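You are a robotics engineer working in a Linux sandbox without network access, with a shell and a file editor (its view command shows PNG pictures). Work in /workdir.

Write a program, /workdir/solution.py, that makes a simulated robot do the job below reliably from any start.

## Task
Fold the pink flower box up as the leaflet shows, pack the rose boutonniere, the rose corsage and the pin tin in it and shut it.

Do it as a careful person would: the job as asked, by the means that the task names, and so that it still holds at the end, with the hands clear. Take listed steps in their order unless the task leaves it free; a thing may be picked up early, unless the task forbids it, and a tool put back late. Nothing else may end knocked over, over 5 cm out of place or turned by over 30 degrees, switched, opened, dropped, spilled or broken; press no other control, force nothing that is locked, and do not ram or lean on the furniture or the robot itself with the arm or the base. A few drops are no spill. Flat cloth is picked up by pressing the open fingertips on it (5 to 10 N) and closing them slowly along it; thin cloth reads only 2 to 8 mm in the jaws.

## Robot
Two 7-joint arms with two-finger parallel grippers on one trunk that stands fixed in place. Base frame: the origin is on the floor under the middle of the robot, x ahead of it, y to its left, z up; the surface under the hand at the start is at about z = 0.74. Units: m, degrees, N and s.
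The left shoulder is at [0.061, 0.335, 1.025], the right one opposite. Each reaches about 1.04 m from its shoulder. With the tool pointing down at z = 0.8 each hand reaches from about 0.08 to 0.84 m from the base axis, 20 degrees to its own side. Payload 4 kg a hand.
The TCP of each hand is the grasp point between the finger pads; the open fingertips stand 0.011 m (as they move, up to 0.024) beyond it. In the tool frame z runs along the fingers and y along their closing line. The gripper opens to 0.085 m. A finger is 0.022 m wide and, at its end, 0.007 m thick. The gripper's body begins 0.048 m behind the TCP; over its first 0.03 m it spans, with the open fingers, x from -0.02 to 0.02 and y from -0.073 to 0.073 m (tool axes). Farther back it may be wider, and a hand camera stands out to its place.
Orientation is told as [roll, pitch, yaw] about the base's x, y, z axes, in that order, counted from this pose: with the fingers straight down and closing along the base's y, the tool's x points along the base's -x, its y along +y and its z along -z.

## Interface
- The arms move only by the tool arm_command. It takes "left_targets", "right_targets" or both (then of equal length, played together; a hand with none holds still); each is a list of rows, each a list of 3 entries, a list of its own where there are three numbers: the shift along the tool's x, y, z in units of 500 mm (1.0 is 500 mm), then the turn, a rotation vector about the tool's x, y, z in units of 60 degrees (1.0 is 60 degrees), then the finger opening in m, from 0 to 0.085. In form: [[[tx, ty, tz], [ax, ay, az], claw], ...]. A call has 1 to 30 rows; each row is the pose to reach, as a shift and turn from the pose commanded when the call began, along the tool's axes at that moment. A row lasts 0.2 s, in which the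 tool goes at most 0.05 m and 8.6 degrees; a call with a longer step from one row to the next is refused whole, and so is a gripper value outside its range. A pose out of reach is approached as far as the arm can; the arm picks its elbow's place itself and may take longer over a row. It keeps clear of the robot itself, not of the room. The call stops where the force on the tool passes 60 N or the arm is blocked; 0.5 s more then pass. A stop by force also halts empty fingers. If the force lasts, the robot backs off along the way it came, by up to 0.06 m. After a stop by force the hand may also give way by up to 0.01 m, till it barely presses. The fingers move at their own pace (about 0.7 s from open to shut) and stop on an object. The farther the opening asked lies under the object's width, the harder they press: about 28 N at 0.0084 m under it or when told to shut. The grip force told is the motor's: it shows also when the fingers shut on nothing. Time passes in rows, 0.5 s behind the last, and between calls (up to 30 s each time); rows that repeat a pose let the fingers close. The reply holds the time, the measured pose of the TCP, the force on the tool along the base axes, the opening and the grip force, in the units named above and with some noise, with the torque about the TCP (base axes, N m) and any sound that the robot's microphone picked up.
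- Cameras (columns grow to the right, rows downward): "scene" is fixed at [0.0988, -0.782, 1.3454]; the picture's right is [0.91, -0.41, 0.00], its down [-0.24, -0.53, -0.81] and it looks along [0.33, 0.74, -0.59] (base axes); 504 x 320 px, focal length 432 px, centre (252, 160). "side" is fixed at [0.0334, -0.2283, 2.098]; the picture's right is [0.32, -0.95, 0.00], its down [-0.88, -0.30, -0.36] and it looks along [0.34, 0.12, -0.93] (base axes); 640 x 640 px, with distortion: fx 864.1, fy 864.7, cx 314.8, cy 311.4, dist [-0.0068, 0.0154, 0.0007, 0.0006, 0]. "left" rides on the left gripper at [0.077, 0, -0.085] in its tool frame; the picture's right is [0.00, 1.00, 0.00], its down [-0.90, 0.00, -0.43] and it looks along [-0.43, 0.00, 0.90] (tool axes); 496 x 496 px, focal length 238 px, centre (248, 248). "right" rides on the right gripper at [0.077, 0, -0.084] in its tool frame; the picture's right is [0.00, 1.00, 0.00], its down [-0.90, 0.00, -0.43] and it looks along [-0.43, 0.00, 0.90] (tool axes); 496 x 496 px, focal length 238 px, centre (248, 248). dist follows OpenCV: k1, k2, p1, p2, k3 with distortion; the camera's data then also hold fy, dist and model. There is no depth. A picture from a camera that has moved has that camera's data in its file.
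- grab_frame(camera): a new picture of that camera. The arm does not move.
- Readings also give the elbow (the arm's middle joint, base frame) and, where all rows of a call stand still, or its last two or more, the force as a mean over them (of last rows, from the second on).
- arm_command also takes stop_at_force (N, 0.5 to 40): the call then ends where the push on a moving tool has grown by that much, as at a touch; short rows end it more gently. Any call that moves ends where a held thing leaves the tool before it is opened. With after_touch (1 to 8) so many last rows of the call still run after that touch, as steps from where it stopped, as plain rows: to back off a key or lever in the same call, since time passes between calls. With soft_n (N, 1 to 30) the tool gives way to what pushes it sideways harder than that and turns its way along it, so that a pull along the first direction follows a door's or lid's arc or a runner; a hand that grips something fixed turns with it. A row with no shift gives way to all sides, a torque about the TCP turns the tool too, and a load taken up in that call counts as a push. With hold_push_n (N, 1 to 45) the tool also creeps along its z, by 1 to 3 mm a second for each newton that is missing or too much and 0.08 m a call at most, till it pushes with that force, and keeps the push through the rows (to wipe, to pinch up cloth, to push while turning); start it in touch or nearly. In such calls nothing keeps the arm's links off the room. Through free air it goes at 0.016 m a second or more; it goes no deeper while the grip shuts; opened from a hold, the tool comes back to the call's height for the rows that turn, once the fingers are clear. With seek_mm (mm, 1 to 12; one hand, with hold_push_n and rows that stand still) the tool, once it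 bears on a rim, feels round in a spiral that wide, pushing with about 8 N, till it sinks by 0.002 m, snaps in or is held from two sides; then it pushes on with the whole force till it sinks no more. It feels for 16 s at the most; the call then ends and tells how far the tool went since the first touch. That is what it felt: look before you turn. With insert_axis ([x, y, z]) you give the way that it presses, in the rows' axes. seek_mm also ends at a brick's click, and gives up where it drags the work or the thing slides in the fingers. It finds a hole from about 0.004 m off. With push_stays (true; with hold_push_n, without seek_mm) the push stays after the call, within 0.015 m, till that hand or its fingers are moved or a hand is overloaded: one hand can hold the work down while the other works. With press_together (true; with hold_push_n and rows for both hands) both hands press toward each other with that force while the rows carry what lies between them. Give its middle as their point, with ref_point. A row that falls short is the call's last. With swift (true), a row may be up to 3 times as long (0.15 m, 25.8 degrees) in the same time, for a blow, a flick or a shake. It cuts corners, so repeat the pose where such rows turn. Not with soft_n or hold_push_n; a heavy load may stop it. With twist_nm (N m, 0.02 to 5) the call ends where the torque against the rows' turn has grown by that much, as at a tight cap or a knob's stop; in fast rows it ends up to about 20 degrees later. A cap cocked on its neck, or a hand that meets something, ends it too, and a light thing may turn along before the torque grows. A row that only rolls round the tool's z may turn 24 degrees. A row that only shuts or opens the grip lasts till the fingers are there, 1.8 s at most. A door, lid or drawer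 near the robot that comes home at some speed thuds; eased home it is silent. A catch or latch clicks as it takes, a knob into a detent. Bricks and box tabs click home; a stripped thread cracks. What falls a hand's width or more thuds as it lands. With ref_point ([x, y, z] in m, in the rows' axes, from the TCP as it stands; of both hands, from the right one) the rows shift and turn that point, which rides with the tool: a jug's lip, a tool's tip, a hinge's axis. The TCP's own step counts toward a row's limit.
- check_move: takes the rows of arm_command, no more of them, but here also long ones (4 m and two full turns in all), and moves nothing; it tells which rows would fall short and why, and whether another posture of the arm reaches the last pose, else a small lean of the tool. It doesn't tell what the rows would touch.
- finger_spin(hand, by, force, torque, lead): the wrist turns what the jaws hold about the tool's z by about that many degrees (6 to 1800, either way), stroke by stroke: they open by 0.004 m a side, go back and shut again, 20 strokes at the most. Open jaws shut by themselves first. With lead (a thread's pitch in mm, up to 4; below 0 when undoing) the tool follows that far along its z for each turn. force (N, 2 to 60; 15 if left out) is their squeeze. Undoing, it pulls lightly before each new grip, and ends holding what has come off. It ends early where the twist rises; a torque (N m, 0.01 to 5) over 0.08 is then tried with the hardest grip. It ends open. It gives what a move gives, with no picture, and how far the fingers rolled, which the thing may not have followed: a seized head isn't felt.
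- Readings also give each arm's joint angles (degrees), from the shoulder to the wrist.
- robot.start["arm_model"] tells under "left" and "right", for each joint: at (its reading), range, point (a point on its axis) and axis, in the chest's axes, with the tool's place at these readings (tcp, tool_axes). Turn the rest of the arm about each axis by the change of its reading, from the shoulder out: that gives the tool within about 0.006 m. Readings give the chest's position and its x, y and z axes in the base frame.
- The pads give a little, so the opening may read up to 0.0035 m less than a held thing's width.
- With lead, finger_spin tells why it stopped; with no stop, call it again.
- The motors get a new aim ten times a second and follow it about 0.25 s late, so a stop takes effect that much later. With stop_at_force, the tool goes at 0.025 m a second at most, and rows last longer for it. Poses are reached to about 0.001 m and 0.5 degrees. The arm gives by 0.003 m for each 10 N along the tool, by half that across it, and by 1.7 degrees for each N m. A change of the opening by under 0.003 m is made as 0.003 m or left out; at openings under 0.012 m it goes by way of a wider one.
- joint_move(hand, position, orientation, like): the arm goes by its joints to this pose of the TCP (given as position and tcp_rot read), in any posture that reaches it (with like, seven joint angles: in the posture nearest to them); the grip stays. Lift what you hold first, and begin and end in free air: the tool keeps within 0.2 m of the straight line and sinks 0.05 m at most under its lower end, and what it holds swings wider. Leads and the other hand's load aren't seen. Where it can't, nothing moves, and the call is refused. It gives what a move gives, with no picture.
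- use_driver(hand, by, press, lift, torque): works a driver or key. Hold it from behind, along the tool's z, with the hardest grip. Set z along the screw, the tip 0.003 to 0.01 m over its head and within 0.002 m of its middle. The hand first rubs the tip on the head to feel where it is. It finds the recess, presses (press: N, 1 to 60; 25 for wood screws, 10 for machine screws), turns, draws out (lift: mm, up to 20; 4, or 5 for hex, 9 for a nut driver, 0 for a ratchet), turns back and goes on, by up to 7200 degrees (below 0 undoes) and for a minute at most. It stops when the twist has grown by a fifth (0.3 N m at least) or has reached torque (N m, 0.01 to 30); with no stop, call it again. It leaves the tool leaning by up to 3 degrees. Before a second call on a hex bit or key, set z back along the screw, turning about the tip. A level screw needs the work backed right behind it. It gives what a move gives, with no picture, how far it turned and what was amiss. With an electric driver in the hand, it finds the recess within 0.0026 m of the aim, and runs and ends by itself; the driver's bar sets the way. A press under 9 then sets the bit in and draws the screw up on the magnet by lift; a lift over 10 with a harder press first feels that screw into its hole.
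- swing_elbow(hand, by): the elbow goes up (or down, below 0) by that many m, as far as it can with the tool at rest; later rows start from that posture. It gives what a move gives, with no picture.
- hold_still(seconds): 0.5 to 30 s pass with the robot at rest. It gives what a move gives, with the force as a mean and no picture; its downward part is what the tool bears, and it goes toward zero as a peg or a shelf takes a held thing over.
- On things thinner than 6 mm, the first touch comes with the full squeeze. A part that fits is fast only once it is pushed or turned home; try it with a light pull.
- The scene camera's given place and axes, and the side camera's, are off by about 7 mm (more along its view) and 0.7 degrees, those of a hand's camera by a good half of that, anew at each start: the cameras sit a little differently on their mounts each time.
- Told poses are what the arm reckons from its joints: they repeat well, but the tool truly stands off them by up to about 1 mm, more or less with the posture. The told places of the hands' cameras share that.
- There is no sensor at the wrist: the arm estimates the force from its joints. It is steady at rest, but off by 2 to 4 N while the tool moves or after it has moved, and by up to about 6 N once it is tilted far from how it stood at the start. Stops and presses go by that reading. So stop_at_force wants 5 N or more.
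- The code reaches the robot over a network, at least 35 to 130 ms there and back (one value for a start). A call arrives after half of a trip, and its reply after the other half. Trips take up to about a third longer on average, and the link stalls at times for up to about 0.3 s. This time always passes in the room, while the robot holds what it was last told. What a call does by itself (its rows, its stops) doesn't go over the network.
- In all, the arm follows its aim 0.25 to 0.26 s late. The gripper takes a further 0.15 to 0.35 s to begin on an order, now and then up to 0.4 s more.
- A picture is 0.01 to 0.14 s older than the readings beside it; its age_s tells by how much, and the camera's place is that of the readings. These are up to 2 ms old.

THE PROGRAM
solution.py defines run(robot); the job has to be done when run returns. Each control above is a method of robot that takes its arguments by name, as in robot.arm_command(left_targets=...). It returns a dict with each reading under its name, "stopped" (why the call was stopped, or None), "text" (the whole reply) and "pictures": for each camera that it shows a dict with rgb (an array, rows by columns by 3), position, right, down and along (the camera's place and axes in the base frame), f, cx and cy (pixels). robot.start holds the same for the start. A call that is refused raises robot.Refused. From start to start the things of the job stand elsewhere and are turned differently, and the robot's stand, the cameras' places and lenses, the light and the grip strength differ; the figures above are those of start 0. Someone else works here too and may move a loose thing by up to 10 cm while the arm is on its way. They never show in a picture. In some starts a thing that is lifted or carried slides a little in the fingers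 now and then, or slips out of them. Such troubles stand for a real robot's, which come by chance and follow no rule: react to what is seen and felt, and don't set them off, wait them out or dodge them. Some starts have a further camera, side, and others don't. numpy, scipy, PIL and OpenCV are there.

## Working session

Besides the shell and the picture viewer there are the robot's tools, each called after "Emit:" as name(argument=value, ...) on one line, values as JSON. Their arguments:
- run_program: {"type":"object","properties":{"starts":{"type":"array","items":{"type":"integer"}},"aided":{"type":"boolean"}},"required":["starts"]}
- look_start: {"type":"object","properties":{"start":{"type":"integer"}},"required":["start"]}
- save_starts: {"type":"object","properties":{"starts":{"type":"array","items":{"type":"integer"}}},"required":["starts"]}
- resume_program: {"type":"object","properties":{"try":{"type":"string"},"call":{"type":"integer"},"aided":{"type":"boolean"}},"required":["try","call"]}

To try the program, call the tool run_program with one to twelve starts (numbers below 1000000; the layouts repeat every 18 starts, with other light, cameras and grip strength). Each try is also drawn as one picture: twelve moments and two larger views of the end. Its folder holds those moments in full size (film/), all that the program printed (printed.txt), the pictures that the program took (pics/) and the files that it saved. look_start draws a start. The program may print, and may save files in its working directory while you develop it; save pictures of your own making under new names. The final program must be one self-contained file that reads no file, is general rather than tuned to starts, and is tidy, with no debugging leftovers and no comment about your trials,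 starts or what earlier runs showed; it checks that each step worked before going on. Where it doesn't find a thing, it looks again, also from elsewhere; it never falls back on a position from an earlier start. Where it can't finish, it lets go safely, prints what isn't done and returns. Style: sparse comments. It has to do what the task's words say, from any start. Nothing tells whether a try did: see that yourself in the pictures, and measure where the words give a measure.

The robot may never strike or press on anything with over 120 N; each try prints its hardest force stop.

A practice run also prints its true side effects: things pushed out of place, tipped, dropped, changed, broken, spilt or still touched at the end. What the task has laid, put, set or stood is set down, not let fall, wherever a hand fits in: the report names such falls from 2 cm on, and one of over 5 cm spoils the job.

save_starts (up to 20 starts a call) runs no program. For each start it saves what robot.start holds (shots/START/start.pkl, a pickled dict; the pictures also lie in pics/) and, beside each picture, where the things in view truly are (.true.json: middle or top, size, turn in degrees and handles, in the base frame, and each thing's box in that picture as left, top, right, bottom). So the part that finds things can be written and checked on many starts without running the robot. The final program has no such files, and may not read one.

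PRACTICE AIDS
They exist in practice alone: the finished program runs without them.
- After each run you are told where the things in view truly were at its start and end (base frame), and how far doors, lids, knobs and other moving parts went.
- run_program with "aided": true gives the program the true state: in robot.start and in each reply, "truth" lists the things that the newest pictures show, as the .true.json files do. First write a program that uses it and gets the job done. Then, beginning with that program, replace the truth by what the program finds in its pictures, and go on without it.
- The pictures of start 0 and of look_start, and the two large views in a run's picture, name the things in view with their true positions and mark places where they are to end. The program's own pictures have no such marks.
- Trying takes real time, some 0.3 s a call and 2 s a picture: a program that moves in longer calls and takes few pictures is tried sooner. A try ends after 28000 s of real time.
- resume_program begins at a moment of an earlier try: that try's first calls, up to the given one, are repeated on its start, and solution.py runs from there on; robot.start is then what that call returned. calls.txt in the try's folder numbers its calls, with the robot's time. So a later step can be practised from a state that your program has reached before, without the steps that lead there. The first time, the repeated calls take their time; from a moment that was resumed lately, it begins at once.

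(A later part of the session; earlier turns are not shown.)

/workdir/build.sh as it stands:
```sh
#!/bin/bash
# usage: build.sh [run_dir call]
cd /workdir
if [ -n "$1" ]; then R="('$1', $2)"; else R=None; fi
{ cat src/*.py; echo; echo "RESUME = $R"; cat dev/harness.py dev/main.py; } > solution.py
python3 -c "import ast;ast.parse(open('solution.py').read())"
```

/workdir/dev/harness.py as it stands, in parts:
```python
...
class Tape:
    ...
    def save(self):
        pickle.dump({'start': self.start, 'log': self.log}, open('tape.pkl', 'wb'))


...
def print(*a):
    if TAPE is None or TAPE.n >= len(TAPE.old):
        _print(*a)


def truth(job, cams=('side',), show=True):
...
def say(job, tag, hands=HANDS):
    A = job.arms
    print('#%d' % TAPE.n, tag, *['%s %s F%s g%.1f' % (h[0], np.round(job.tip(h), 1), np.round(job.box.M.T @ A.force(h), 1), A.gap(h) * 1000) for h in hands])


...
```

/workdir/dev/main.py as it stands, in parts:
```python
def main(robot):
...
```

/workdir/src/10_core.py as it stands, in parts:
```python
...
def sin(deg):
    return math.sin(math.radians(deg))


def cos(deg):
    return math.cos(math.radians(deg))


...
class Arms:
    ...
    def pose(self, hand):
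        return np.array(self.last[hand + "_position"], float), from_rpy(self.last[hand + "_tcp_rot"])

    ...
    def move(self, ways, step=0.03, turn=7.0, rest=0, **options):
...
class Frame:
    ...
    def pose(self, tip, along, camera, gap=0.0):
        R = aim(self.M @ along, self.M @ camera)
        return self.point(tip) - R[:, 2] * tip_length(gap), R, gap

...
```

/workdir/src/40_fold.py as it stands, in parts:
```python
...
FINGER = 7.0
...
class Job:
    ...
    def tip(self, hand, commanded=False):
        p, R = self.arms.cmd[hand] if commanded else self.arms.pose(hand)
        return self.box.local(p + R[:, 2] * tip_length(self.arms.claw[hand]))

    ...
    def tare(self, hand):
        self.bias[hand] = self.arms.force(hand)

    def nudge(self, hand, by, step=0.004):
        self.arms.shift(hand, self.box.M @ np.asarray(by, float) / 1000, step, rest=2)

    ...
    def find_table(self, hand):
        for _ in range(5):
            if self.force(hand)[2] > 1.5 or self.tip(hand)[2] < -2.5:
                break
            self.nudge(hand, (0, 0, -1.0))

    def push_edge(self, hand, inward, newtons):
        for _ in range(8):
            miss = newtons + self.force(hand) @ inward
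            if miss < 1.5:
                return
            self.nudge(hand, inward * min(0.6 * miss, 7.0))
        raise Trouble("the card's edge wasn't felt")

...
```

```bash
cd /workdir; cat src/40_fold.py; cat dev/main.py; cat dev/harness.py; cat dev/rect.py
```

```text
CARD = 3.0
HALF_X, HALF_Y = 86.5, 81.6
WALL = 58.4
EAR_Y = 78.3
FINGER = 7.0
SPRING_BACK = 32.0


class Job:
    def __init__(self, robot):
        self.arms = Arms(robot)
        self.box = None
        self.bias = {h: np.zeros(3) for h in HANDS}

    def set_box(self, box):
        self.box = box
        self.front, self.back = ("right", "left") if box.M[1, 1] > 0 else ("left", "right")

    def end(self, hand):
        """Which end of the box a hand comes from: -1 the front, 1 the lid."""
        return -1 if hand == self.front else 1

    def finger(self, hand, tip, lean=0.0, gap=0.0):
        """A pose with the jaws closing across the box, leaning toward the hand's own end."""
        e = self.end(hand)
        return self.box.pose(tip, [0, -e * sin(lean), -cos(lean)], [0, e * cos(lean), -sin(lean)], gap)

    def tip(self, hand, commanded=False):
        p, R = self.arms.cmd[hand] if commanded else self.arms.pose(hand)
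        return self.box.local(p + R[:, 2] * tip_length(self.arms.claw[hand]))

    def force(self, hand):
        return self.box.M.T @ (self.arms.force(hand) - self.bias[hand])

    def tare(self, hand):
        self.bias[hand] = self.arms.force(hand)

    def nudge(self, hand, by, step=0.004):
        self.arms.shift(hand, self.box.M @ np.asarray(by, float) / 1000, step, rest=2)

    def bear(self, hand, want, rounds=4):
        for _ in range(rounds):
            miss = self.force(hand) - want
            if np.abs(miss).max() < 2.5:
                break
            self.nudge(hand, np.clip(miss * [0.7, 0.7, 0.5], -8, 8))

    def hold(self, hand, x, y, want, lean=20.0):
        floor = CARD + 11 * sin(lean)
        self.arms.move({hand: [self.finger(hand, (x, y, 90), lean), self.finger(hand, (x, y, floor + 5), lean)]}, rest=2)
        self.tare(hand)
        self.nudge(hand, (0, 0, -9))
        self.bear(hand, want)

    def rise(self, hand, z=110):
        self.nudge(hand, (0, 0, z - self.tip(hand, True)[2]), 0.03)

    def find_table(self, hand):
        for _ in range(5):
            if self.force(hand)[2] > 1.5 or self.tip(hand)[2] < -2.5:
                break
            self.nudge(hand, (0, 0, -1.0))

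    def push_edge(self, hand, inward, newtons):
        for _ in range(8):
            miss = newtons + self.force(hand) @ inward
            if miss < 1.5:
                return
            self.nudge(hand, inward * min(0.6 * miss, 7.0))
        raise Trouble("the card's edge wasn't felt")

    def raise_panel(self, hand, s, hinge, width, y, y_over, angle):
        """Lifts a flat side or wing by friction on its edge and bends it to an angle."""
        A = self.arms
        inward = np.array([-s, 0.0, 0.0])
        x = s * (hinge + width + FINGER + 5)
        A.move({hand: [self.finger(hand, (x, y, 90)), self.finger(hand, (x, y, 4))]}, rest=2)
        self.tare(hand)
        self.nudge(hand, (0, 0, -4.5))
        self.find_table(hand)
        self.push_edge(hand, inward, 14)
        real, cmd = self.tip(hand), self.tip(hand, True)
        give = s * (real[0] - cmd[0])
        hinge = s * real[0] - FINGER - width
        say(self, 'edge hinge %.1f give %.1f' % (hinge, give), [hand])
        A.move({hand: [self.finger(hand, (s * (hinge + FINGER + (width - give) * cos(a) + 1.5 * sin(a)), cmd[1],
                                          min(cmd[2], real[2]) + (width - 0.7 * give) * sin(a))) for a in range(5, 66, 5)]})
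        self.bend_panel(hand, s, hinge + 2, width, y_over, angle)

    def bend_panel(self, hand, s, hinge, width, y, angle):
        A = self.arms
        r = 0.7 * width

        def at(a, out=0):
            return self.finger(hand, (s * (hinge + r * cos(a) + 1.5 * sin(a) + FINGER + out), y, 1.5 + r * sin(a) - 1.5 * cos(a)), 20)

        A.move({hand: [at(a) for a in np.linspace(90, angle, 6)]}, step=0.008, turn=4)
        A.robot.hold_still(seconds=7)
        truth(self, [other(hand)])
        A.move({hand: [at(115), at(90), at(80, 22)]}, step=0.01)

    def fold_ear(self, hand, s, angle):
        A, e = self.arms, self.end(hand)
        z, lean = 24, 20

        def at(a, r, corner, out=0.0):
            x = HALF_X + 3 - r * sin(a) + (1.5 + out) * cos(a) + FINGER * corner
            y = EAR_Y + r * cos(a) + (1.5 + out) * sin(a) + 11 * cos(lean)
            return np.array([s * x, e * y, z])

        start = at(0, 44, 1, 14)
        way = [at(a, 46, 1) for a in range(0, 91, 10)] + [at(a, 34, -1) for a in np.linspace(100, angle, 6)]
        A.move({hand: [self.finger(hand, start + (0, 0, 70), lean), self.finger(hand, start, lean)]})
        A.move({hand: [self.finger(hand, p, lean) for p in way]}, step=0.008)
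        A.robot.hold_still(seconds=7)
        truth(self, [other(hand)])
        A.move({hand: [self.finger(hand, p, lean) for p in (at(115, 34, -1), at(90, 34, -1, 12), at(90, 34, -1, 12) + (0, 0, 70))]}, step=0.012)


def main(robot):
    J = Job(robot); A = J.arms
    J.set_box(true_frame(truth(J, ('side', 'scene'))))
    F, B = J.front, J.back
    A.swing(B, J.finger(B, (0, 120, 200), 20))
    A.swing(F, J.finger(F, (-150, -60, 200), 0))
    J.hold(B, 0, 5, np.array([6, 0, 30]))
    J.raise_panel(F, -1, HALF_X, WALL, 0, -45, 141)
    J.rise(F)
    A.move({F: [J.finger(F, (-100, -110, 110), 20), J.finger(F, (157, -110, 110), 10)]})
    J.bear(B, np.array([-6, 0, 30]))
    J.raise_panel(F, 1, HALF_X, WALL, 0, -45, 141)
    J.rise(F)
    J.bear(B, np.array([0, 0, 20]))
    truth(J, [B])
    for s in (1, -1):
        J.fold_ear(F, s, 145)
        truth(J, [B])
    J.rise(B); A.move({B: [J.finger(B, (0, 140, 110), 20)]})
    J.hold(F, 0, -5, np.array([0, 0, 15]))
    for s in (1, -1):
        J.fold_ear(B, s, 145)
        truth(J, [F])
    J.rise(F); A.move({F: [J.finger(F, (0, -200, 150), 20)]})
    J.hold(B, 0, 35, np.array([0, 4, 25]))
    truth(J, [B, F, 'side'])


run = taped(main, RESUME)


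import pickle, os


class Tape:
    def __init__(self, robot, resume):
        self.robot, self.log, self.old, self.n = robot, [], [], 0
        self.Refused = robot.Refused
        self.start = robot.start
        if resume:
            d = pickle.load(open('/workdir/runs/%s/tape.pkl' % resume[0], 'rb'))
            self.start, self.old = d['start'], d['log'][:resume[1]]

    def __getattr__(self, name):
        def call(**kw):
            if self.n < len(self.old):
                nm, okw, r = self.old[self.n]
                if nm != name or str(okw)[:4000] != str(kw)[:4000]:
                    if not getattr(Tape, 'warned', 0):
                        _print('TAPE MISMATCH at', self.n + 1, nm, name); Tape.warned = 1
            else:
                try:
                    r = getattr(self.robot, name)(**kw)
                except self.Refused as e:
                    r = ('refused', str(e))
            self.n += 1
            self.log.append((name, kw, r))
            if isinstance(r, tuple):
                print('REFUSED', name, r[1][:300])
                raise self.Refused(r[1])
            extra = [l[:170] for l in r['text'].split('\n') if not l.startswith(('t:', 'left_', 'right_', 'chest')) and 'joints allow' not in l and l.strip() not in ('', 'taken')]
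            if extra and name != 'check_move':
                print('  #%d' % self.n, *extra)
            return r
        return call

    def save(self):
        pickle.dump({'start': self.start, 'log': self.log}, open('tape.pkl', 'wb'))


_print = print
TAPE = None


def print(*a):
    if TAPE is None or TAPE.n >= len(TAPE.old):
        _print(*a)


def truth(job, cams=('side',), show=True):
    T = {}
    for c in cams:
        r = job.arms.robot.grab_frame(camera=c)
        T.update({t['name'].replace('pink flower box ', ''): t for t in r.get('truth', [])})
    if show and T:
        b = T.get('pink flower box')
        print('   #%d T' % TAPE.n, ' '.join('%s=%.1f' % (''.join(w[0] for w in n.split()) if n not in ('lid',) else n, t['now']) for n, t in sorted(T.items()) if 'now' in t and abs(t['now']) > 0.9),
              (np.round(job.box.local(b['centre']), 1), b['yaw'], b['tilt']) if b and getattr(job, 'box', None) else '')
    return T


def true_frame(T):
    b = T['pink flower box']
    c = np.array(b['centre']); h = b['yaw'] + 90
    if 'lid' in T and abs(T['lid']['centre'][2] - 0.741) < 0.002:
        d = np.array(T['lid']['centre']) - c
        h = math.degrees(math.atan2(d[1], d[0]))
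    return Frame([c[0], c[1], 0.74], h)


def say(job, tag, hands=HANDS):
    A = job.arms
    print('#%d' % TAPE.n, tag, *['%s %s F%s g%.1f' % (h[0], np.round(job.tip(h), 1), np.round(job.box.M.T @ A.force(h), 1), A.gap(h) * 1000) for h in hands])


def taped(main, resume):
    def run(robot):
        global TAPE
        np.set_printoptions(suppress=True, linewidth=200)
        TAPE = Tape(robot, resume)
        try:
            main(TAPE)
        finally:
            TAPE.save()
    return run
import json,numpy as np,cv2,math,sys
from PIL import Image
def load(path):
    p={k:(np.array(v) if isinstance(v,list) else v) for k,v in json.load(open(path+'.json')).items()}
    p['rgb']=np.array(Image.open(path+'.png').convert('RGB'))
    return p
def project(p,P):
    d=P-p['position']; z=d@p['along']
    return p['cx']+p['f']*(d@p['right'])/z, p['cy']+p['f']*(d@p['down'])/z
def rectify(p,c,yaw,xr,yr,res,z=0.743):
    X=np.array([math.cos(yaw),math.sin(yaw),0]);Y=np.array([-X[1],X[0],0])
    xs=np.arange(xr[0],xr[1],res); ys=np.arange(yr[0],yr[1],res)
    P=np.array([c[0],c[1],z])+xs[:,None,None]*X+ys[None,:,None]*Y
    u,v=project(p,P)
    return cv2.remap(p['rgb'],u.astype('f4'),v.astype('f4'),cv2.INTER_CUBIC)
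if __name__=='__main__':
    ims=[]
    for path in ['runs/002_start0/pics/015_right','shots/0/pics/000_left']:
        im=rectify(load(path),(0.4633,-0.1142),math.radians(-13.9),(-0.16,0.16),(-0.22,0.36),0.0004)
        for y in range(-220,360,20):
            u=int((y+220)/0.4); cv2.line(im,(u,0),(u,800),(0,0,255) if y%100==0 else (130,130,255),1); cv2.putText(im,str(y),(u+2,12),0,0.4,(255,255,0))
        for x in range(-160,160,20):
            v=int((x+160)/0.4); cv2.line(im,(0,v),(1450,v),(0,0,255) if x%100==0 else (130,130,255),1); cv2.putText(im,str(x),(2,v-2),0,0.4,(255,255,0))
        ims.append(im)
    Image.fromarray(np.vstack(ims)).save('/tmp/a.png')
```

View /workdir/start0/pics/000_side.png

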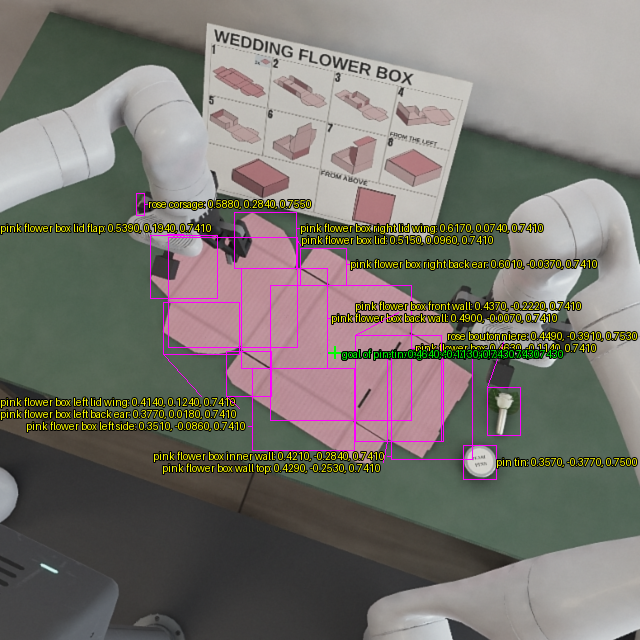

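```bash
cd /workdir; ls runs/013_start4 runs/013_start4/pics runs/013_start4/film; cat runs/013_start4/printed.txt | tail -40; tail -5 runs/013_start4/calls.txt; ls runs/002_start0/pics
```

```text
runs/013_start4:
calls.txt
film
film.png
pics
printed.txt
solution.py
tape.pkl

runs/013_start4/film:
00_0s.png
01_16s.png
02_34s.png
03_46s.png
04_60s.png
05_71s.png
06_93s.png
07_110s.png
08_130s.png
09_150s.png
10_180s.png
11_193s.png

runs/013_start4/pics:
000_left.json
000_left.png
000_right.json
000_right.png
000_scene.json
000_scene.png
000_side.json
000_side.png
001_side.json
001_side.png
002_scene.json
002_scene.png
027_left.json
027_left.png
048_left.json
048_left.png
054_left.json
054_left.png
060_left.json
060_left.png
062_left.json
062_left.png
068_left.json
068_left.png
070_left.json
070_left.png
081_right.json
081_right.png
084_right.json
084_right.png
089_right.json
089_right.png
092_right.json
092_right.png
101_left.json
101_left.png
102_right.json
102_right.png
103_side.json
103_side.png
   #2 T  
#16 edge hinge 83.2 give 8.6 r [-148.6   -0.3    0.1] F[-14.4  -1.6   4.1] g0.0
   #20 T lbe=-4.9 lfe=-5.0 ls=137.2 (array([0., 0., 1.]), -1.0, 0)
#32 edge hinge 84.1 give 8.8 r [149.5  -0.3  -0. ] F[13.5 -1.6 -2.1] g0.0
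   #36 T ls=80.6 rbe=-4.4 rfe=-4.4 rs=136.9 (array([0., 0., 1.]), -1.0, 0)
   #41 T ls=80.6 rbe=-1.0 rfe=-1.0 rs=80.4 (array([0., 0., 1.]), -1.0, 0)
   #45 T ls=80.5 rbe=-1.0 rfe=138.1 rs=77.2 (array([0., 0., 1.]), -1.0, 0)
   #47 T ls=80.5 rbe=-1.0 rfe=81.2 rs=77.2 (array([0., 0., 1.]), -1.0, 0)
  #48 right hand out of reach, approached as far as the arm can: row 9 (row 9: joint 4 at its end (1 is at the shoulder); short by 0.022 m and 0.0 degrees)
   #51 T lfe=140.5 ls=78.0 rbe=-1.0 rfe=81.2 rs=77.2 (array([0., 0., 1.]), -1.0, 0)
   #53 T lfe=82.9 ls=77.2 rbe=-1.0 rfe=81.2 rs=77.2 (array([0., 0., 1.]), -1.0, 0)
   #62 T lfe=82.8 ls=77.2 rbe=139.0 rfe=81.2 rs=77.8 (array([0., 0., 1.]), -1.0, 0)
   #64 T lfe=82.8 ls=77.2 rbe=81.6 rfe=81.2 rs=77.7 (array([0., 0., 1.]), -1.0, 0)
   #68 T lbe=139.5 lfe=82.8 ls=78.8 rbe=81.6 rfe=81.2 rs=77.7 (array([0., 0., 1.]), -1.0, 0)
   #70 T lbe=82.1 lfe=82.8 ls=78.3 rbe=81.6 rfe=81.2 rs=77.7 (array([0., 0., 1.]), -1.0, 0)
   #80 T lbe=82.1 lfe=82.8 ls=78.3 rbe=81.6 rfe=81.2 rs=77.7 (array([0., 0., 1.]), -1.0, 0)
76 190.8 s arm_command
77 192.1 s arm_command
78 192.2 s grab_frame
79 192.4 s grab_frame
80 192.6 s grab_frame
000_left.json
000_left.png
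000_right.json
000_right.png
000_scene.json
000_scene.png
000_side.json
000_side.png
002_right.json
002_right.png
005_right.json
005_right.png
007_right.json
007_right.png
010_right.json
010_right.png
012_right.json
012_right.png
015_right.json
015_right.png
```

```bash
cd /workdir; python3 -c "
from PIL import Image
ims=[Image.open('runs/002_start0/pics/%s_right.png'%n).convert('RGB') for n in ('002','005','007','010')]
W=Image.new('RGB',(1488,1488))
for i,im in enumerate(ims): W.paste(im.resize((744,744),Image.LANCZOS),((i%2)*744,(i//2)*744))
W.save('/tmp/a.png')
ims=[Image.open('runs/013_start4/pics/%s.png'%n).convert('RGB') for n in ('101_left','102_right','103_side')]
W=Image.new('RGB',(1632,640))
x=0
for im in ims: W.paste(im,(x,0)); x+=im.width
W.save('/tmp/b.png')
"
```

```text
(no output)
```

View /tmp/a.png

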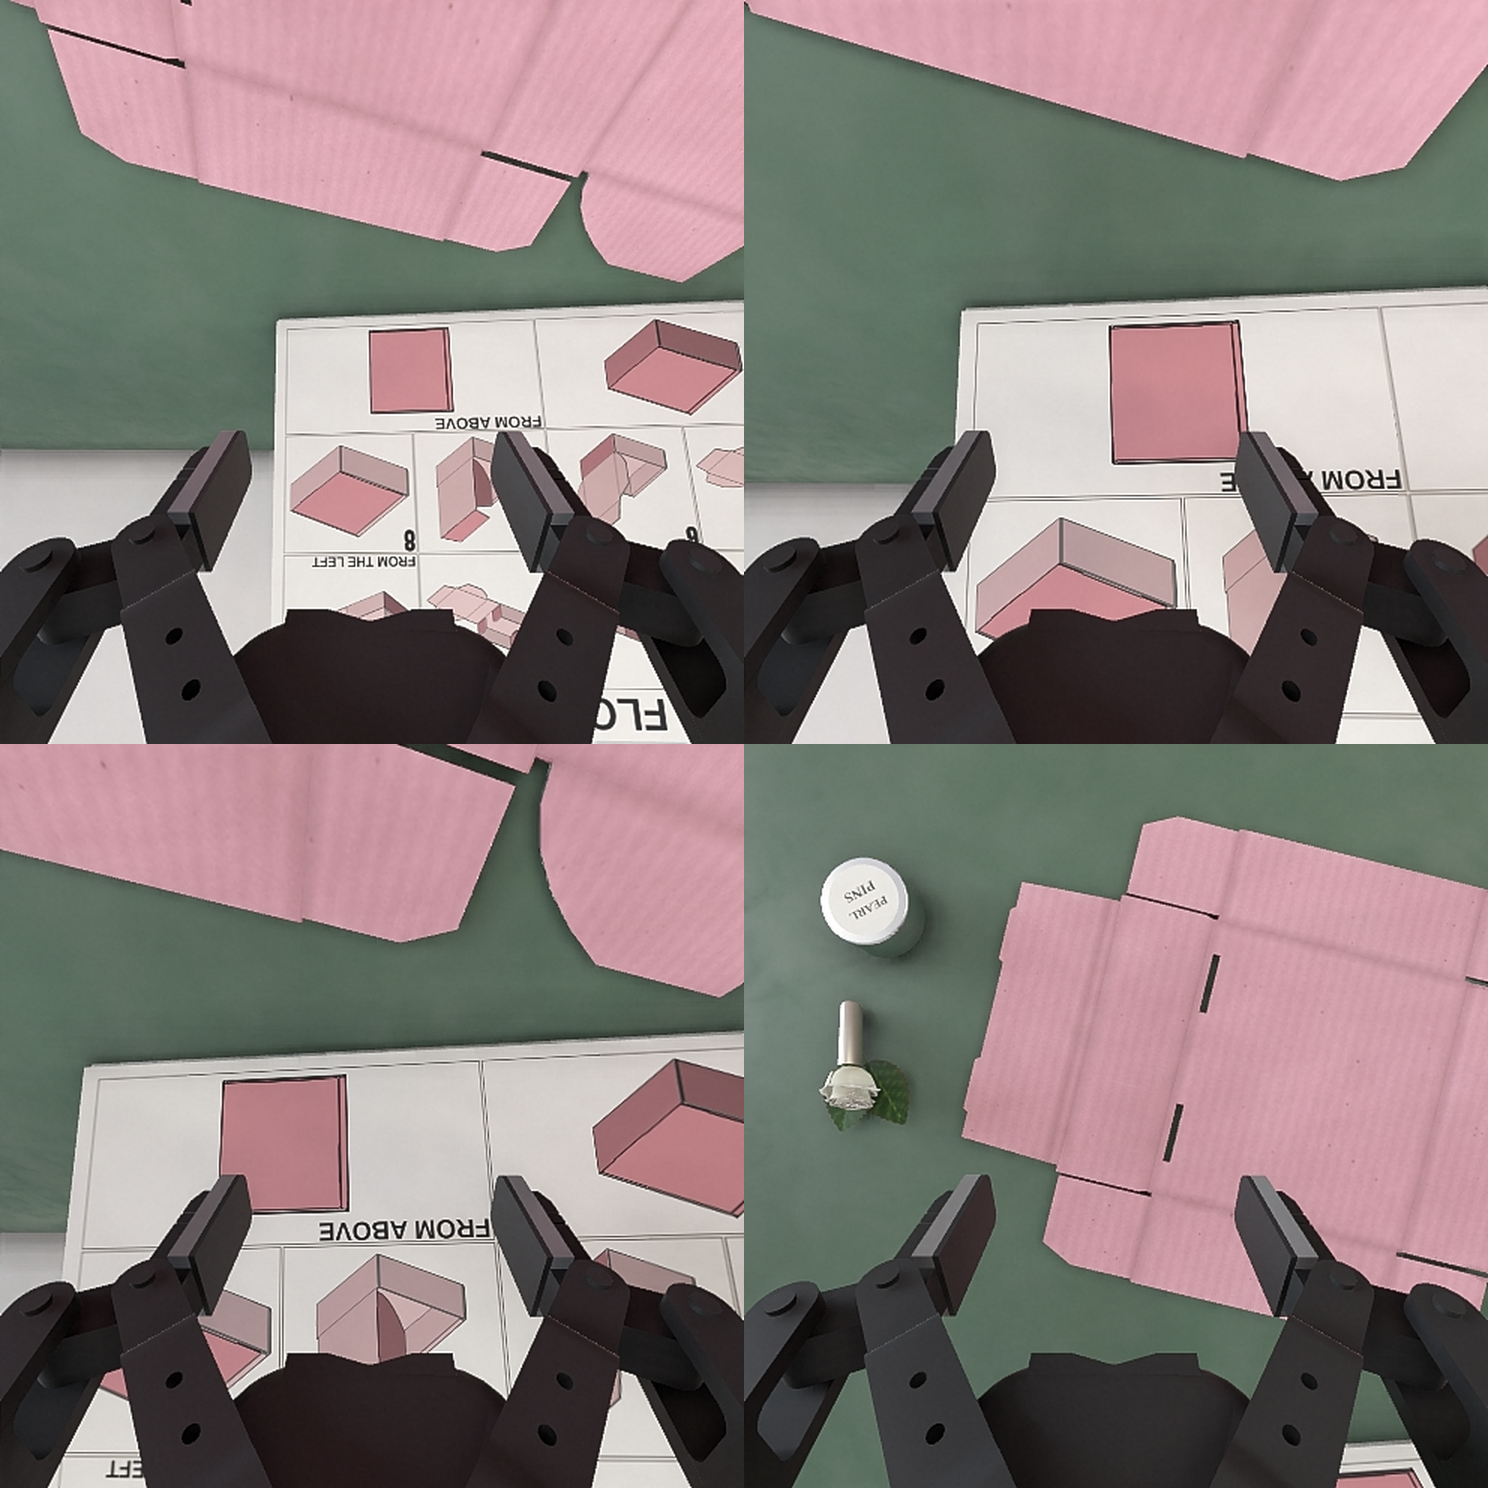

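View /tmp/b.png

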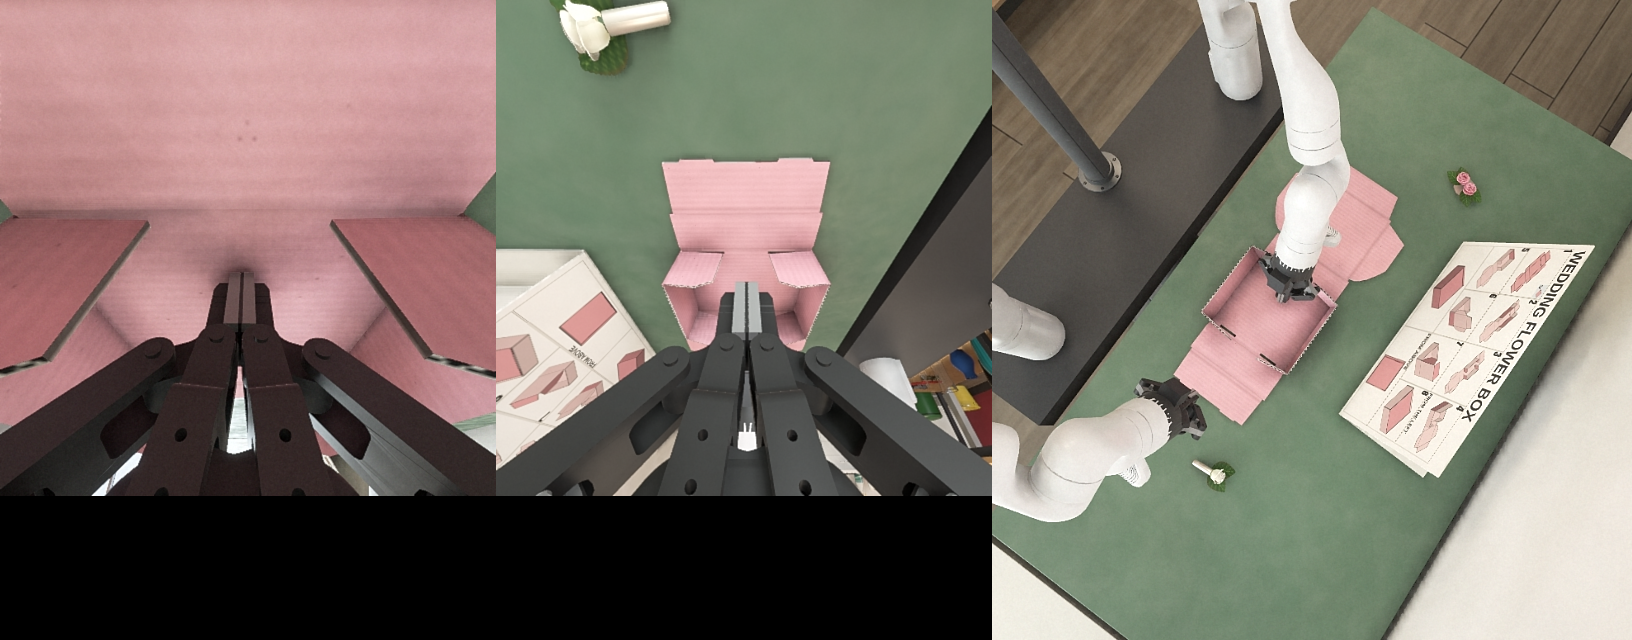

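```bash
cd /workdir; cat > /tmp/patch.py <<'EOF'
s=open('dev/main.py').read()
s=s.replace('''    truth(J, [B, F, 'side'])

''','''    truth(J, [B, F, 'side'])

    def at(y, z, lean=0.0, gap=0.0):
        u = np.array([0, cos(lean), sin(lean)])
        return J.box.pose(np.array([0, y, z]) - u * (gap / 2 + FINGER), [0, sin(lean), -cos(lean)], [1, 0, 0], gap / 1000)
    A.move({F: [at(-207, 60), at(-207, 4)]}, rest=2)
    J.tare(F)
    J.nudge(F, (0, 0, -4.5))
    J.find_table(F)
    J.push_edge(F, np.array([0, 1.0, 0]), 10)
    say(J, 'edge'); truth(J)
    real, cmd = J.tip(F), J.tip(F, True)
    R0 = -81.5 - (cmd[1] + FINGER)
    print('R0', R0)
    A.move({F: [at(-81.5 - (R0 - a / 5) * cos(a), min(cmd[2], real[2]) + R0 * sin(a)) for a in (3, 6, 10, 15, 20, 25)]})
    say(J, 'lift'); truth(J)
    for p in [(-170, 55, 12), (-150, 58, 25), (-125, 76, 25), (-96, 86, 25), (-66, 84, 15)]:
        A.move({F: [at(*p)]}, step=0.008, turn=4)
        say(J, str(p)); truth(J)
    truth(J, [F, B])

''')
open('dev/main.py','w').write(s)
EOF
python3 /tmp/patch.py; ./build.sh 013_start4 80
```

```text
(no output)
```

Emit:
resume_program(try="013_start4", call=80, aided=true)

```text
start 4: the program ran to its end; ended at 215 s after 21 calls; force stops 0; side effects: wedding box is still touched; picture: runs/014_start4/film.png
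truly, at the start (base frame, m): pink flower box middle [0.4, -0.045, 0.741], turned -1.0 degrees; rose boutonniere middle [0.478, -0.348, 0.753], turned 6.0 degrees; pink flower box inside top [0.4, -0.044, 0.743], turned -1.0 degrees; rose corsage middle [0.573, 0.391, 0.755], turned 154.0 degrees; pin tin middle [0.27, -0.434, 0.75], turned -97.0 degrees; pink flower box back wall middle [0.403, 0.065, 0.741], turned to -0.0 degrees (shut 90.0, open 0.0); pink flower box right back ear middle [0.518, 0.059, 0.741], turned to 0.0 degrees (shut 90.0, open 0.0); pink flower box lid middle [0.406, 0.171, 0.741], turned to 0.0 degrees (shut 90.0, open 0.0); pink flower box right lid wing middle [0.51, 0.172, 0.741], turned to 0.0 degrees (shut 90.0, open 0.0); pink flower box right side middle [0.516, -0.048, 0.741], turned to -0.0 degrees (shut 90.0, open 0.0); pink flower box inner wall middle [0.396, -0.22, 0.741], turned to -0.0 degrees (shut 90.0, open 0.0); flower box leaflet middle [0.719, 0.076, 0.873], turned -93.0 degrees; pink flower box left back ear middle [0.288, 0.065, 0.741], turned to 0.0 degrees (shut 90.0, open 0.0); pink flower box wall top middle [0.397, -0.188, 0.741], turned to -0.0 degrees (shut 90.0, open 0.0); pink flower box left lid wing middle [0.301, 0.177, 0.741], turned to 0.0 degrees (shut 90.0, open 0.0); pink flower box left side middle [0.285, -0.042, 0.741], turned to -0.0 degrees (shut 90.0, open 0.0)
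truly, at the end (base frame, m): pink flower box middle [0.4, -0.045, 0.741], turned -2.0 degrees; rose boutonniere middle [0.478, -0.348, 0.753], turned 6.0 degrees; pink flower box inside top [0.4, -0.043, 0.743], turned -2.0 degrees; rose corsage middle [0.573, 0.391, 0.755], turned 154.0 degrees; pin tin middle [0.27, -0.434, 0.75], turned -97.0 degrees; pink flower box back wall middle [0.403, 0.066, 0.742], turned to 0.2 degrees (shut 90.0, open 0.0); pink flower box left back ear middle [0.338, 0.039, 0.776], turned to 82.1 degrees (shut 90.0, open 0.0); pink flower box right back ear middle [0.466, 0.036, 0.776], turned to 81.6 degrees (shut 90.0, open 0.0); pink flower box right front ear middle [0.462, -0.129, 0.776], turned to 81.1 degrees (shut 90.0, open 0.0); pink flower box left front ear middle [0.334, -0.125, 0.776], turned to 82.8 degrees (shut 90.0, open 0.0); pink flower box left side middle [0.307, -0.043, 0.77], turned to 78.3 degrees (shut 90.0, open 0.0); pink flower box right side middle [0.492, -0.048, 0.77], turned to 77.7 degrees (shut 90.0, open 0.0); pink flower box front wall middle [0.397, -0.156, 0.741], turned to -0.0 degrees (shut 90.0, open 0.0); pink flower box wall top middle [0.396, -0.188, 0.742], turned to 11.4 degrees (shut 90.0, open 0.0); pink flower box inner wall middle [0.395, -0.219, 0.749], turned to 1.3 degrees (shut 90.0, open 0.0); pink flower box lid middle [0.406, 0.171, 0.742], turned to -0.2 degrees (shut 90.0, open 0.0)
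truly, parts that move: pink flower box back wall turns from 90 (shut) to 0 (open) degrees: -0 at the start, -0 to 0.2 on the way, 0.2 at the end; pink flower box right back ear turns from 90 (shut) to 0 (open) degrees: 0 at the start, -4.4 to 139.9 on the way, 81.6 at the end; pink flower box lid turns from 90 (shut) to 0 (open) degrees: 0 at the start, -0.2 to 0 on the way, -0.2 at the end; pink flower box right lid wing turns from 90 (shut) to 0 (open) degrees: 0 at the start, 0 to 0 on the way, 0 at the end; pink flower box right side turns from 90 (shut) to 0 (open) degrees: -0 at the start, -0 to 136.9 on the way, 77.7 at the end; pink flower box inner wall turns from 90 (shut) to 0 (open) degrees: -0 at the start, -0 to 16.5 on the way, 1.3 at the end; pink flower box left back ear turns from 90 (shut) to 0 (open) degrees: 0 at the start, -4.9 to 139.7 on the way, 82.1 at the end; pink flower box wall top turns from 90 (shut) to 0 (open) degrees: -0 at the start, -0 to 24.4 on the way, 11.4 at the end
   #80 T lbe=82.1 lfe=82.8 ls=78.3 rbe=81.6 rfe=81.2 rs=77.7 (array([0., 0., 1.]), -1.0, 0)
#86 edge l [-0.1 34.4  6.2] F[-0.6  5.6 26.5] g0.0 r [   0.6 -207.4   -0. ] F[ -0.1 -13.6   5.7] g0.0
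   #87 T lbe=82.1 lfe=82.8 ls=78.3 rbe=81.6 rfe=81.1 rs=77.7 (array([0., 0., 1.]), -1.0, 0)
R0 113.29609761575131
#88 lift l [-0.1 34.5  6.2] F[-0.9  5.7 26.1] g0.0 r [   0.4 -190.2   46.4] F[  0.4 -10.    1.8] g0.0
   #89 T fw=3.9 iw=16.5 lbe=82.1 lfe=82.8 ls=78.3 rbe=81.6 rfe=81.1 rs=77.7 wt=24.4 (array([0., 0., 1.]), -2.0, 0)
#90 (-170, 55, 12) l [-0.1 34.5  6.2] F[-0.8  5.7 27.1] g0.0 r [   0.  -176.2   52.9] F[ 0.1 -2.  -2.1] g0.0
   #91 T iw=1.3 lbe=82.1 lfe=82.8 ls=78.3 rbe=81.6 rfe=81.1 rs=77.7 wt=11.4 (array([0., 0., 1.]), -2.0, 0)
#92 (-150, 58, 25) l [-0.1 34.4  6.2] F[-0.8  5.5 26.1] g0.0 r [   0.4 -155.6   54.9] F[ 0.9 -2.7  0.8] g0.0
   #93 T iw=1.3 lbe=82.1 lfe=82.8 ls=78.3 rbe=81.6 rfe=81.1 rs=77.7 wt=11.4 (array([0., 0., 1.]), -2.0, 0)
#94 (-125, 76, 25) l [-0.1 34.4  6.2] F[-0.8  5.5 26.4] g0.0 r [   0.8 -131.1   73.5] F[-0.4 -3.5  0.7] g0.0
   #95 T iw=1.3 lbe=82.1 lfe=82.8 ls=78.3 rbe=81.6 rfe=81.1 rs=77.7 wt=11.4 (array([0., 0., 1.]), -2.0, 0)
#96 (-96, 86, 25) l [-0.1 34.4  6.2] F[-0.5  5.1 26.6] g0.0 r [   0.  -101.3   83.2] F[ 3.  -2.2  0.4] g0.0
   #97 T iw=1.3 lbe=82.1 lfe=82.8 ls=78.3 rbe=81.6 rfe=81.1 rs=77.7 wt=11.4 (array([0., 0., 1.]), -2.0, 0)
#98 (-66, 84, 15) l [-0.1 34.3  6.2] F[-0.7  5.3 26.7] g0.0 r [  0.3 -72.9  81.3] F[ 1.4 -2.9 -0.6] g0.0
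   #99 T iw=1.3 lbe=82.1 lfe=82.8 ls=78.3 rbe=81.6 rfe=81.1 rs=77.7 wt=11.4 (array([0., 0., 1.]), -2.0, 0)
   #101 T iw=1.3 lbe=82.1 lfe=82.8 ls=78.3 rbe=81.6 rfe=81.1 rs=77.7 wt=11.4 (array([0., 0., 1.]), -2.0, 0)
```

```bash
cd /workdir; sed -i 's/for p in \[(-170, 55, 12).*/for p in [(-172, 44, 10), (-163, 42, 25), (-150, 42, 30), (-135, 56, 30), (-115, 73, 28), (-93, 84, 25), (-64, 82, 15)]:/' dev/main.py; ./build.sh 014_start4 89
```

```text
(no output)
```

Emit:
resume_program(try="014_start4", call=89, aided=true)

```text
start 4: the program ran to its end; ended at 217 s after 16 calls; force stops 0; side effects: wedding box is still touched; picture: runs/015_start4/film.png
truly, at the start (base frame, m): pink flower box middle [0.4, -0.045, 0.741], turned -1.0 degrees; rose boutonniere middle [0.478, -0.348, 0.753], turned 6.0 degrees; pink flower box inside top [0.4, -0.044, 0.743], turned -1.0 degrees; rose corsage middle [0.573, 0.391, 0.755], turned 154.0 degrees; pin tin middle [0.27, -0.434, 0.75], turned -97.0 degrees; pink flower box back wall middle [0.403, 0.065, 0.741], turned to -0.0 degrees (shut 90.0, open 0.0); pink flower box right back ear middle [0.518, 0.059, 0.741], turned to 0.0 degrees (shut 90.0, open 0.0); pink flower box lid middle [0.406, 0.171, 0.741], turned to 0.0 degrees (shut 90.0, open 0.0); pink flower box right lid wing middle [0.51, 0.172, 0.741], turned to 0.0 degrees (shut 90.0, open 0.0); pink flower box right side middle [0.516, -0.048, 0.741], turned to -0.0 degrees (shut 90.0, open 0.0); pink flower box inner wall middle [0.396, -0.22, 0.741], turned to -0.0 degrees (shut 90.0, open 0.0); flower box leaflet middle [0.719, 0.076, 0.873], turned -93.0 degrees; pink flower box left back ear middle [0.288, 0.065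, 0.741], turned to 0.0 degrees (shut 90.0, open 0.0); pink flower box wall top middle [0.397, -0.188, 0.741], turned to -0.0 degrees (shut 90.0, open 0.0); pink flower box left lid wing middle [0.301, 0.177, 0.741], turned to 0.0 degrees (shut 90.0, open 0.0); pink flower box left side middle [0.285, -0.042, 0.741], turned to -0.0 degrees (shut 90.0, open 0.0)
truly, at the end (base frame, m): pink flower box middle [0.4, -0.045, 0.741], turned -2.0 degrees; rose boutonniere middle [0.478, -0.348, 0.753], turned 6.0 degrees; pink flower box inside top [0.4, -0.043, 0.743], turned -2.0 degrees; rose corsage middle [0.573, 0.391, 0.755], turned 154.0 degrees; pin tin middle [0.27, -0.434, 0.75], turned -97.0 degrees; pink flower box back wall middle [0.403, 0.066, 0.742], turned to 0.2 degrees (shut 90.0, open 0.0); pink flower box left back ear middle [0.338, 0.039, 0.776], turned to 82.1 degrees (shut 90.0, open 0.0); pink flower box right back ear middle [0.466, 0.036, 0.776], turned to 81.6 degrees (shut 90.0, open 0.0); pink flower box right front ear middle [0.462, -0.129, 0.776], turned to 81.1 degrees (shut 90.0, open 0.0); pink flower box left front ear middle [0.334, -0.125, 0.776], turned to 82.8 degrees (shut 90.0, open 0.0); pink flower box left side middle [0.307, -0.042, 0.77], turned to 78.3 degrees (shut 90.0, open 0.0); pink flower box right side middle [0.492, -0.047, 0.77], turned to 77.7 degrees (shut 90.0, open 0.0); pink flower box front wall middle [0.397, -0.156, 0.742], turned to 0.6 degrees (shut 90.0, open 0.0); pink flower box inner wall middle [0.395, -0.209, 0.766], turned to 39.7 degrees (shut 90.0, open 0.0); pink flower box wall top middle [0.396, -0.188, 0.743], turned to 11.4 degrees (shut 90.0, open 0.0); pink flower box lid middle [0.406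, 0.171, 0.742], turned to -0.2 degrees (shut 90.0, open 0.0)
truly, parts that move: pink flower box back wall turns from 90 (shut) to 0 (open) degrees: -0 at the start, -0 to 0.2 on the way, 0.2 at the end; pink flower box right back ear turns from 90 (shut) to 0 (open) degrees: 0 at the start, 0 to 81.6 on the way, 81.6 at the end; pink flower box lid turns from 90 (shut) to 0 (open) degrees: 0 at the start, -0.2 to 0 on the way, -0.2 at the end; pink flower box right lid wing turns from 90 (shut) to 0 (open) degrees: 0 at the start, 0 to 0 on the way, 0 at the end; pink flower box right side turns from 90 (shut) to 0 (open) degrees: -0 at the start, -0 to 77.7 on the way, 77.7 at the end; pink flower box inner wall turns from 90 (shut) to 0 (open) degrees: -0 at the start, -0 to 77.1 on the way, 39.7 at the end; pink flower box left back ear turns from 90 (shut) to 0 (open) degrees: 0 at the start, 0 to 82.1 on the way, 82.1 at the end; pink flower box wall top turns from 90 (shut) to 0 (open) degrees: -0 at the start, -0 to 31.6 on the way, 11.4 at the end
   #89 T fw=3.9 iw=16.5 lbe=82.1 lfe=82.8 ls=78.3 rbe=81.6 rfe=81.1 rs=77.7 wt=24.4 (array([0., 0., 1.]), -2.0, 0)
#90 (-172, 44, 10) l [-0.1 34.5  6.2] F[-0.5  6.1 26.8] g0.0 r [   0.5 -185.2   45.1] F[ -1.3 -14.4   7.1] g0.0
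   #91 T iw=18.5 lbe=82.1 lfe=82.8 ls=78.3 rbe=81.6 rfe=81.1 rs=77.7 wt=31.6 (array([0., 0., 1.]), -2.0, 0)
#92 (-163, 42, 25) l [-0.1 34.5  6.2] F[-0.5  5.9 26.8] g0.0 r [   1.  -174.8   45.6] F[ -2.5 -16.   20.2] g0.0
   #93 T iw=40.4 lbe=82.1 lfe=82.8 ls=78.3 rbe=81.6 rfe=81.1 rs=77.7 wt=23.2 (array([0., 0., 1.]), -2.0, 0)
#94 (-150, 42, 30) l [-0.1 34.6  6.2] F[-0.4  5.7 26.9] g0.0 r [   1.2 -157.1   48.4] F[ -3.  -10.3  28.2] g0.0
   #95 T iw=77.1 lbe=82.1 lfe=82.8 ls=78.3 rbe=81.6 rfe=81.1 rs=77.7 wt=6.7 (array([0., 0., 1.]), -2.0, 0)
#96 (-135, 56, 30) l [-0.1 34.5  6.2] F[-0.8  5.8 26.6] g0.0 r [   0.4 -140.7   53. ] F[ 2.6 -3.7  1. ] g0.0
   #97 T fw=3.2 iw=74.8 lbe=82.1 lfe=82.8 ls=78.3 rbe=81.6 rfe=81.1 rs=77.7 wt=24.0 (array([0., 0., 1.]), -2.0, 0)
#98 (-115, 73, 28) l [-0.1 34.5  6.2] F[-0.9  5.8 26.9] g0.0 r [  -0.1 -121.2   69.7] F[ 0.6 -3.8 -0.8] g0.0
   #99 T fw=11.7 iw=75.1 lbe=82.1 lfe=82.8 ls=78.3 rbe=81.6 rfe=81.1 rs=77.7 wt=26.9 (array([0., 0., 1.]), -2.0, 0)
#100 (-93, 84, 25) l [-0.1 34.5  6.2] F[-0.8  5.2 25.8] g0.0 r [  0.4 -98.7  81.4] F[ 1.9 -2.8 -0.8] g0.0
   #101 T iw=39.7 lbe=82.1 lfe=82.8 ls=78.3 rbe=81.6 rfe=81.1 rs=77.7 wt=11.4 (array([0., 0., 1.]), -2.0, 0)
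#102 (-64, 82, 15) l [-0.1 34.5  6.2] F[-0.8  5.5 26.1] g0.0 r [  0.6 -70.3  80.6] F[-0.4 -3.  -0.5] g0.0
   #103 T iw=39.7 lbe=82.1 lfe=82.8 ls=78.3 rbe=81.6 rfe=81.1 rs=77.7 wt=11.4 (array([0., 0., 1.]), -2.0, 0)
   #105 T iw=39.7 lbe=82.1 lfe=82.8 ls=78.3 rbe=81.6 rfe=81.1 rs=77.7 wt=11.4 (array([0., 0., 1.]), -2.0, 0)
```

```bash
cd /workdir; cat > /tmp/patch.py <<'EOF'
s=open('dev/main.py').read()
i=s.index("    for p in [(-172"); j=s.index("run = taped")
s=s[:i]+'''    A.move({F: [at(-81.5 - (R0 - 7) * cos(28), R0 * sin(28))]}, rest=10)
    say(J, 'lift'); truth(J)
    A.move({F: [at(-196, 36), at(-209, 25), at(-207, 2)]}, step=0.01, rest=2)
    J.tare(F)
    say(J, 'free'); truth(J)
    J.push_edge(F, np.array([0, 1.0, 0]), 6)
    say(J, 'edge'); truth(J)
    for p in [(-184, 20), (-170, 44), (-151, 65, 10), (-126, 80, 25), (-97, 86, 35)]:
        A.move({F: [at(*p)]}, step=0.008, turn=4)
        say(J, str(p)); truth(J)
    def peg(y, z, lean, gap):
        return at(y + (gap + FINGER) * cos(lean), z + (gap + FINGER) * sin(lean), lean, gap)
    for p in [(-133, 60, 35, 38), (-107, 54, 35, 38), (-85, 46, 25, 38), (-84, 35, 10, 38), (-84, 24, 0, 38), (-84, 22, 0, 26), (-84, 22, 0, 16)]:
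        A.move({F: [peg(*p)]}, step=0.006, turn=4, rest=2)
        say(J, str(p)); truth(J)
    truth(J, [F, B])


'''+s[j:]
open('dev/main.py','w').write(s)
EOF
python3 /tmp/patch.py; ./build.sh 014_start4 89
```

```text
(no output)
```

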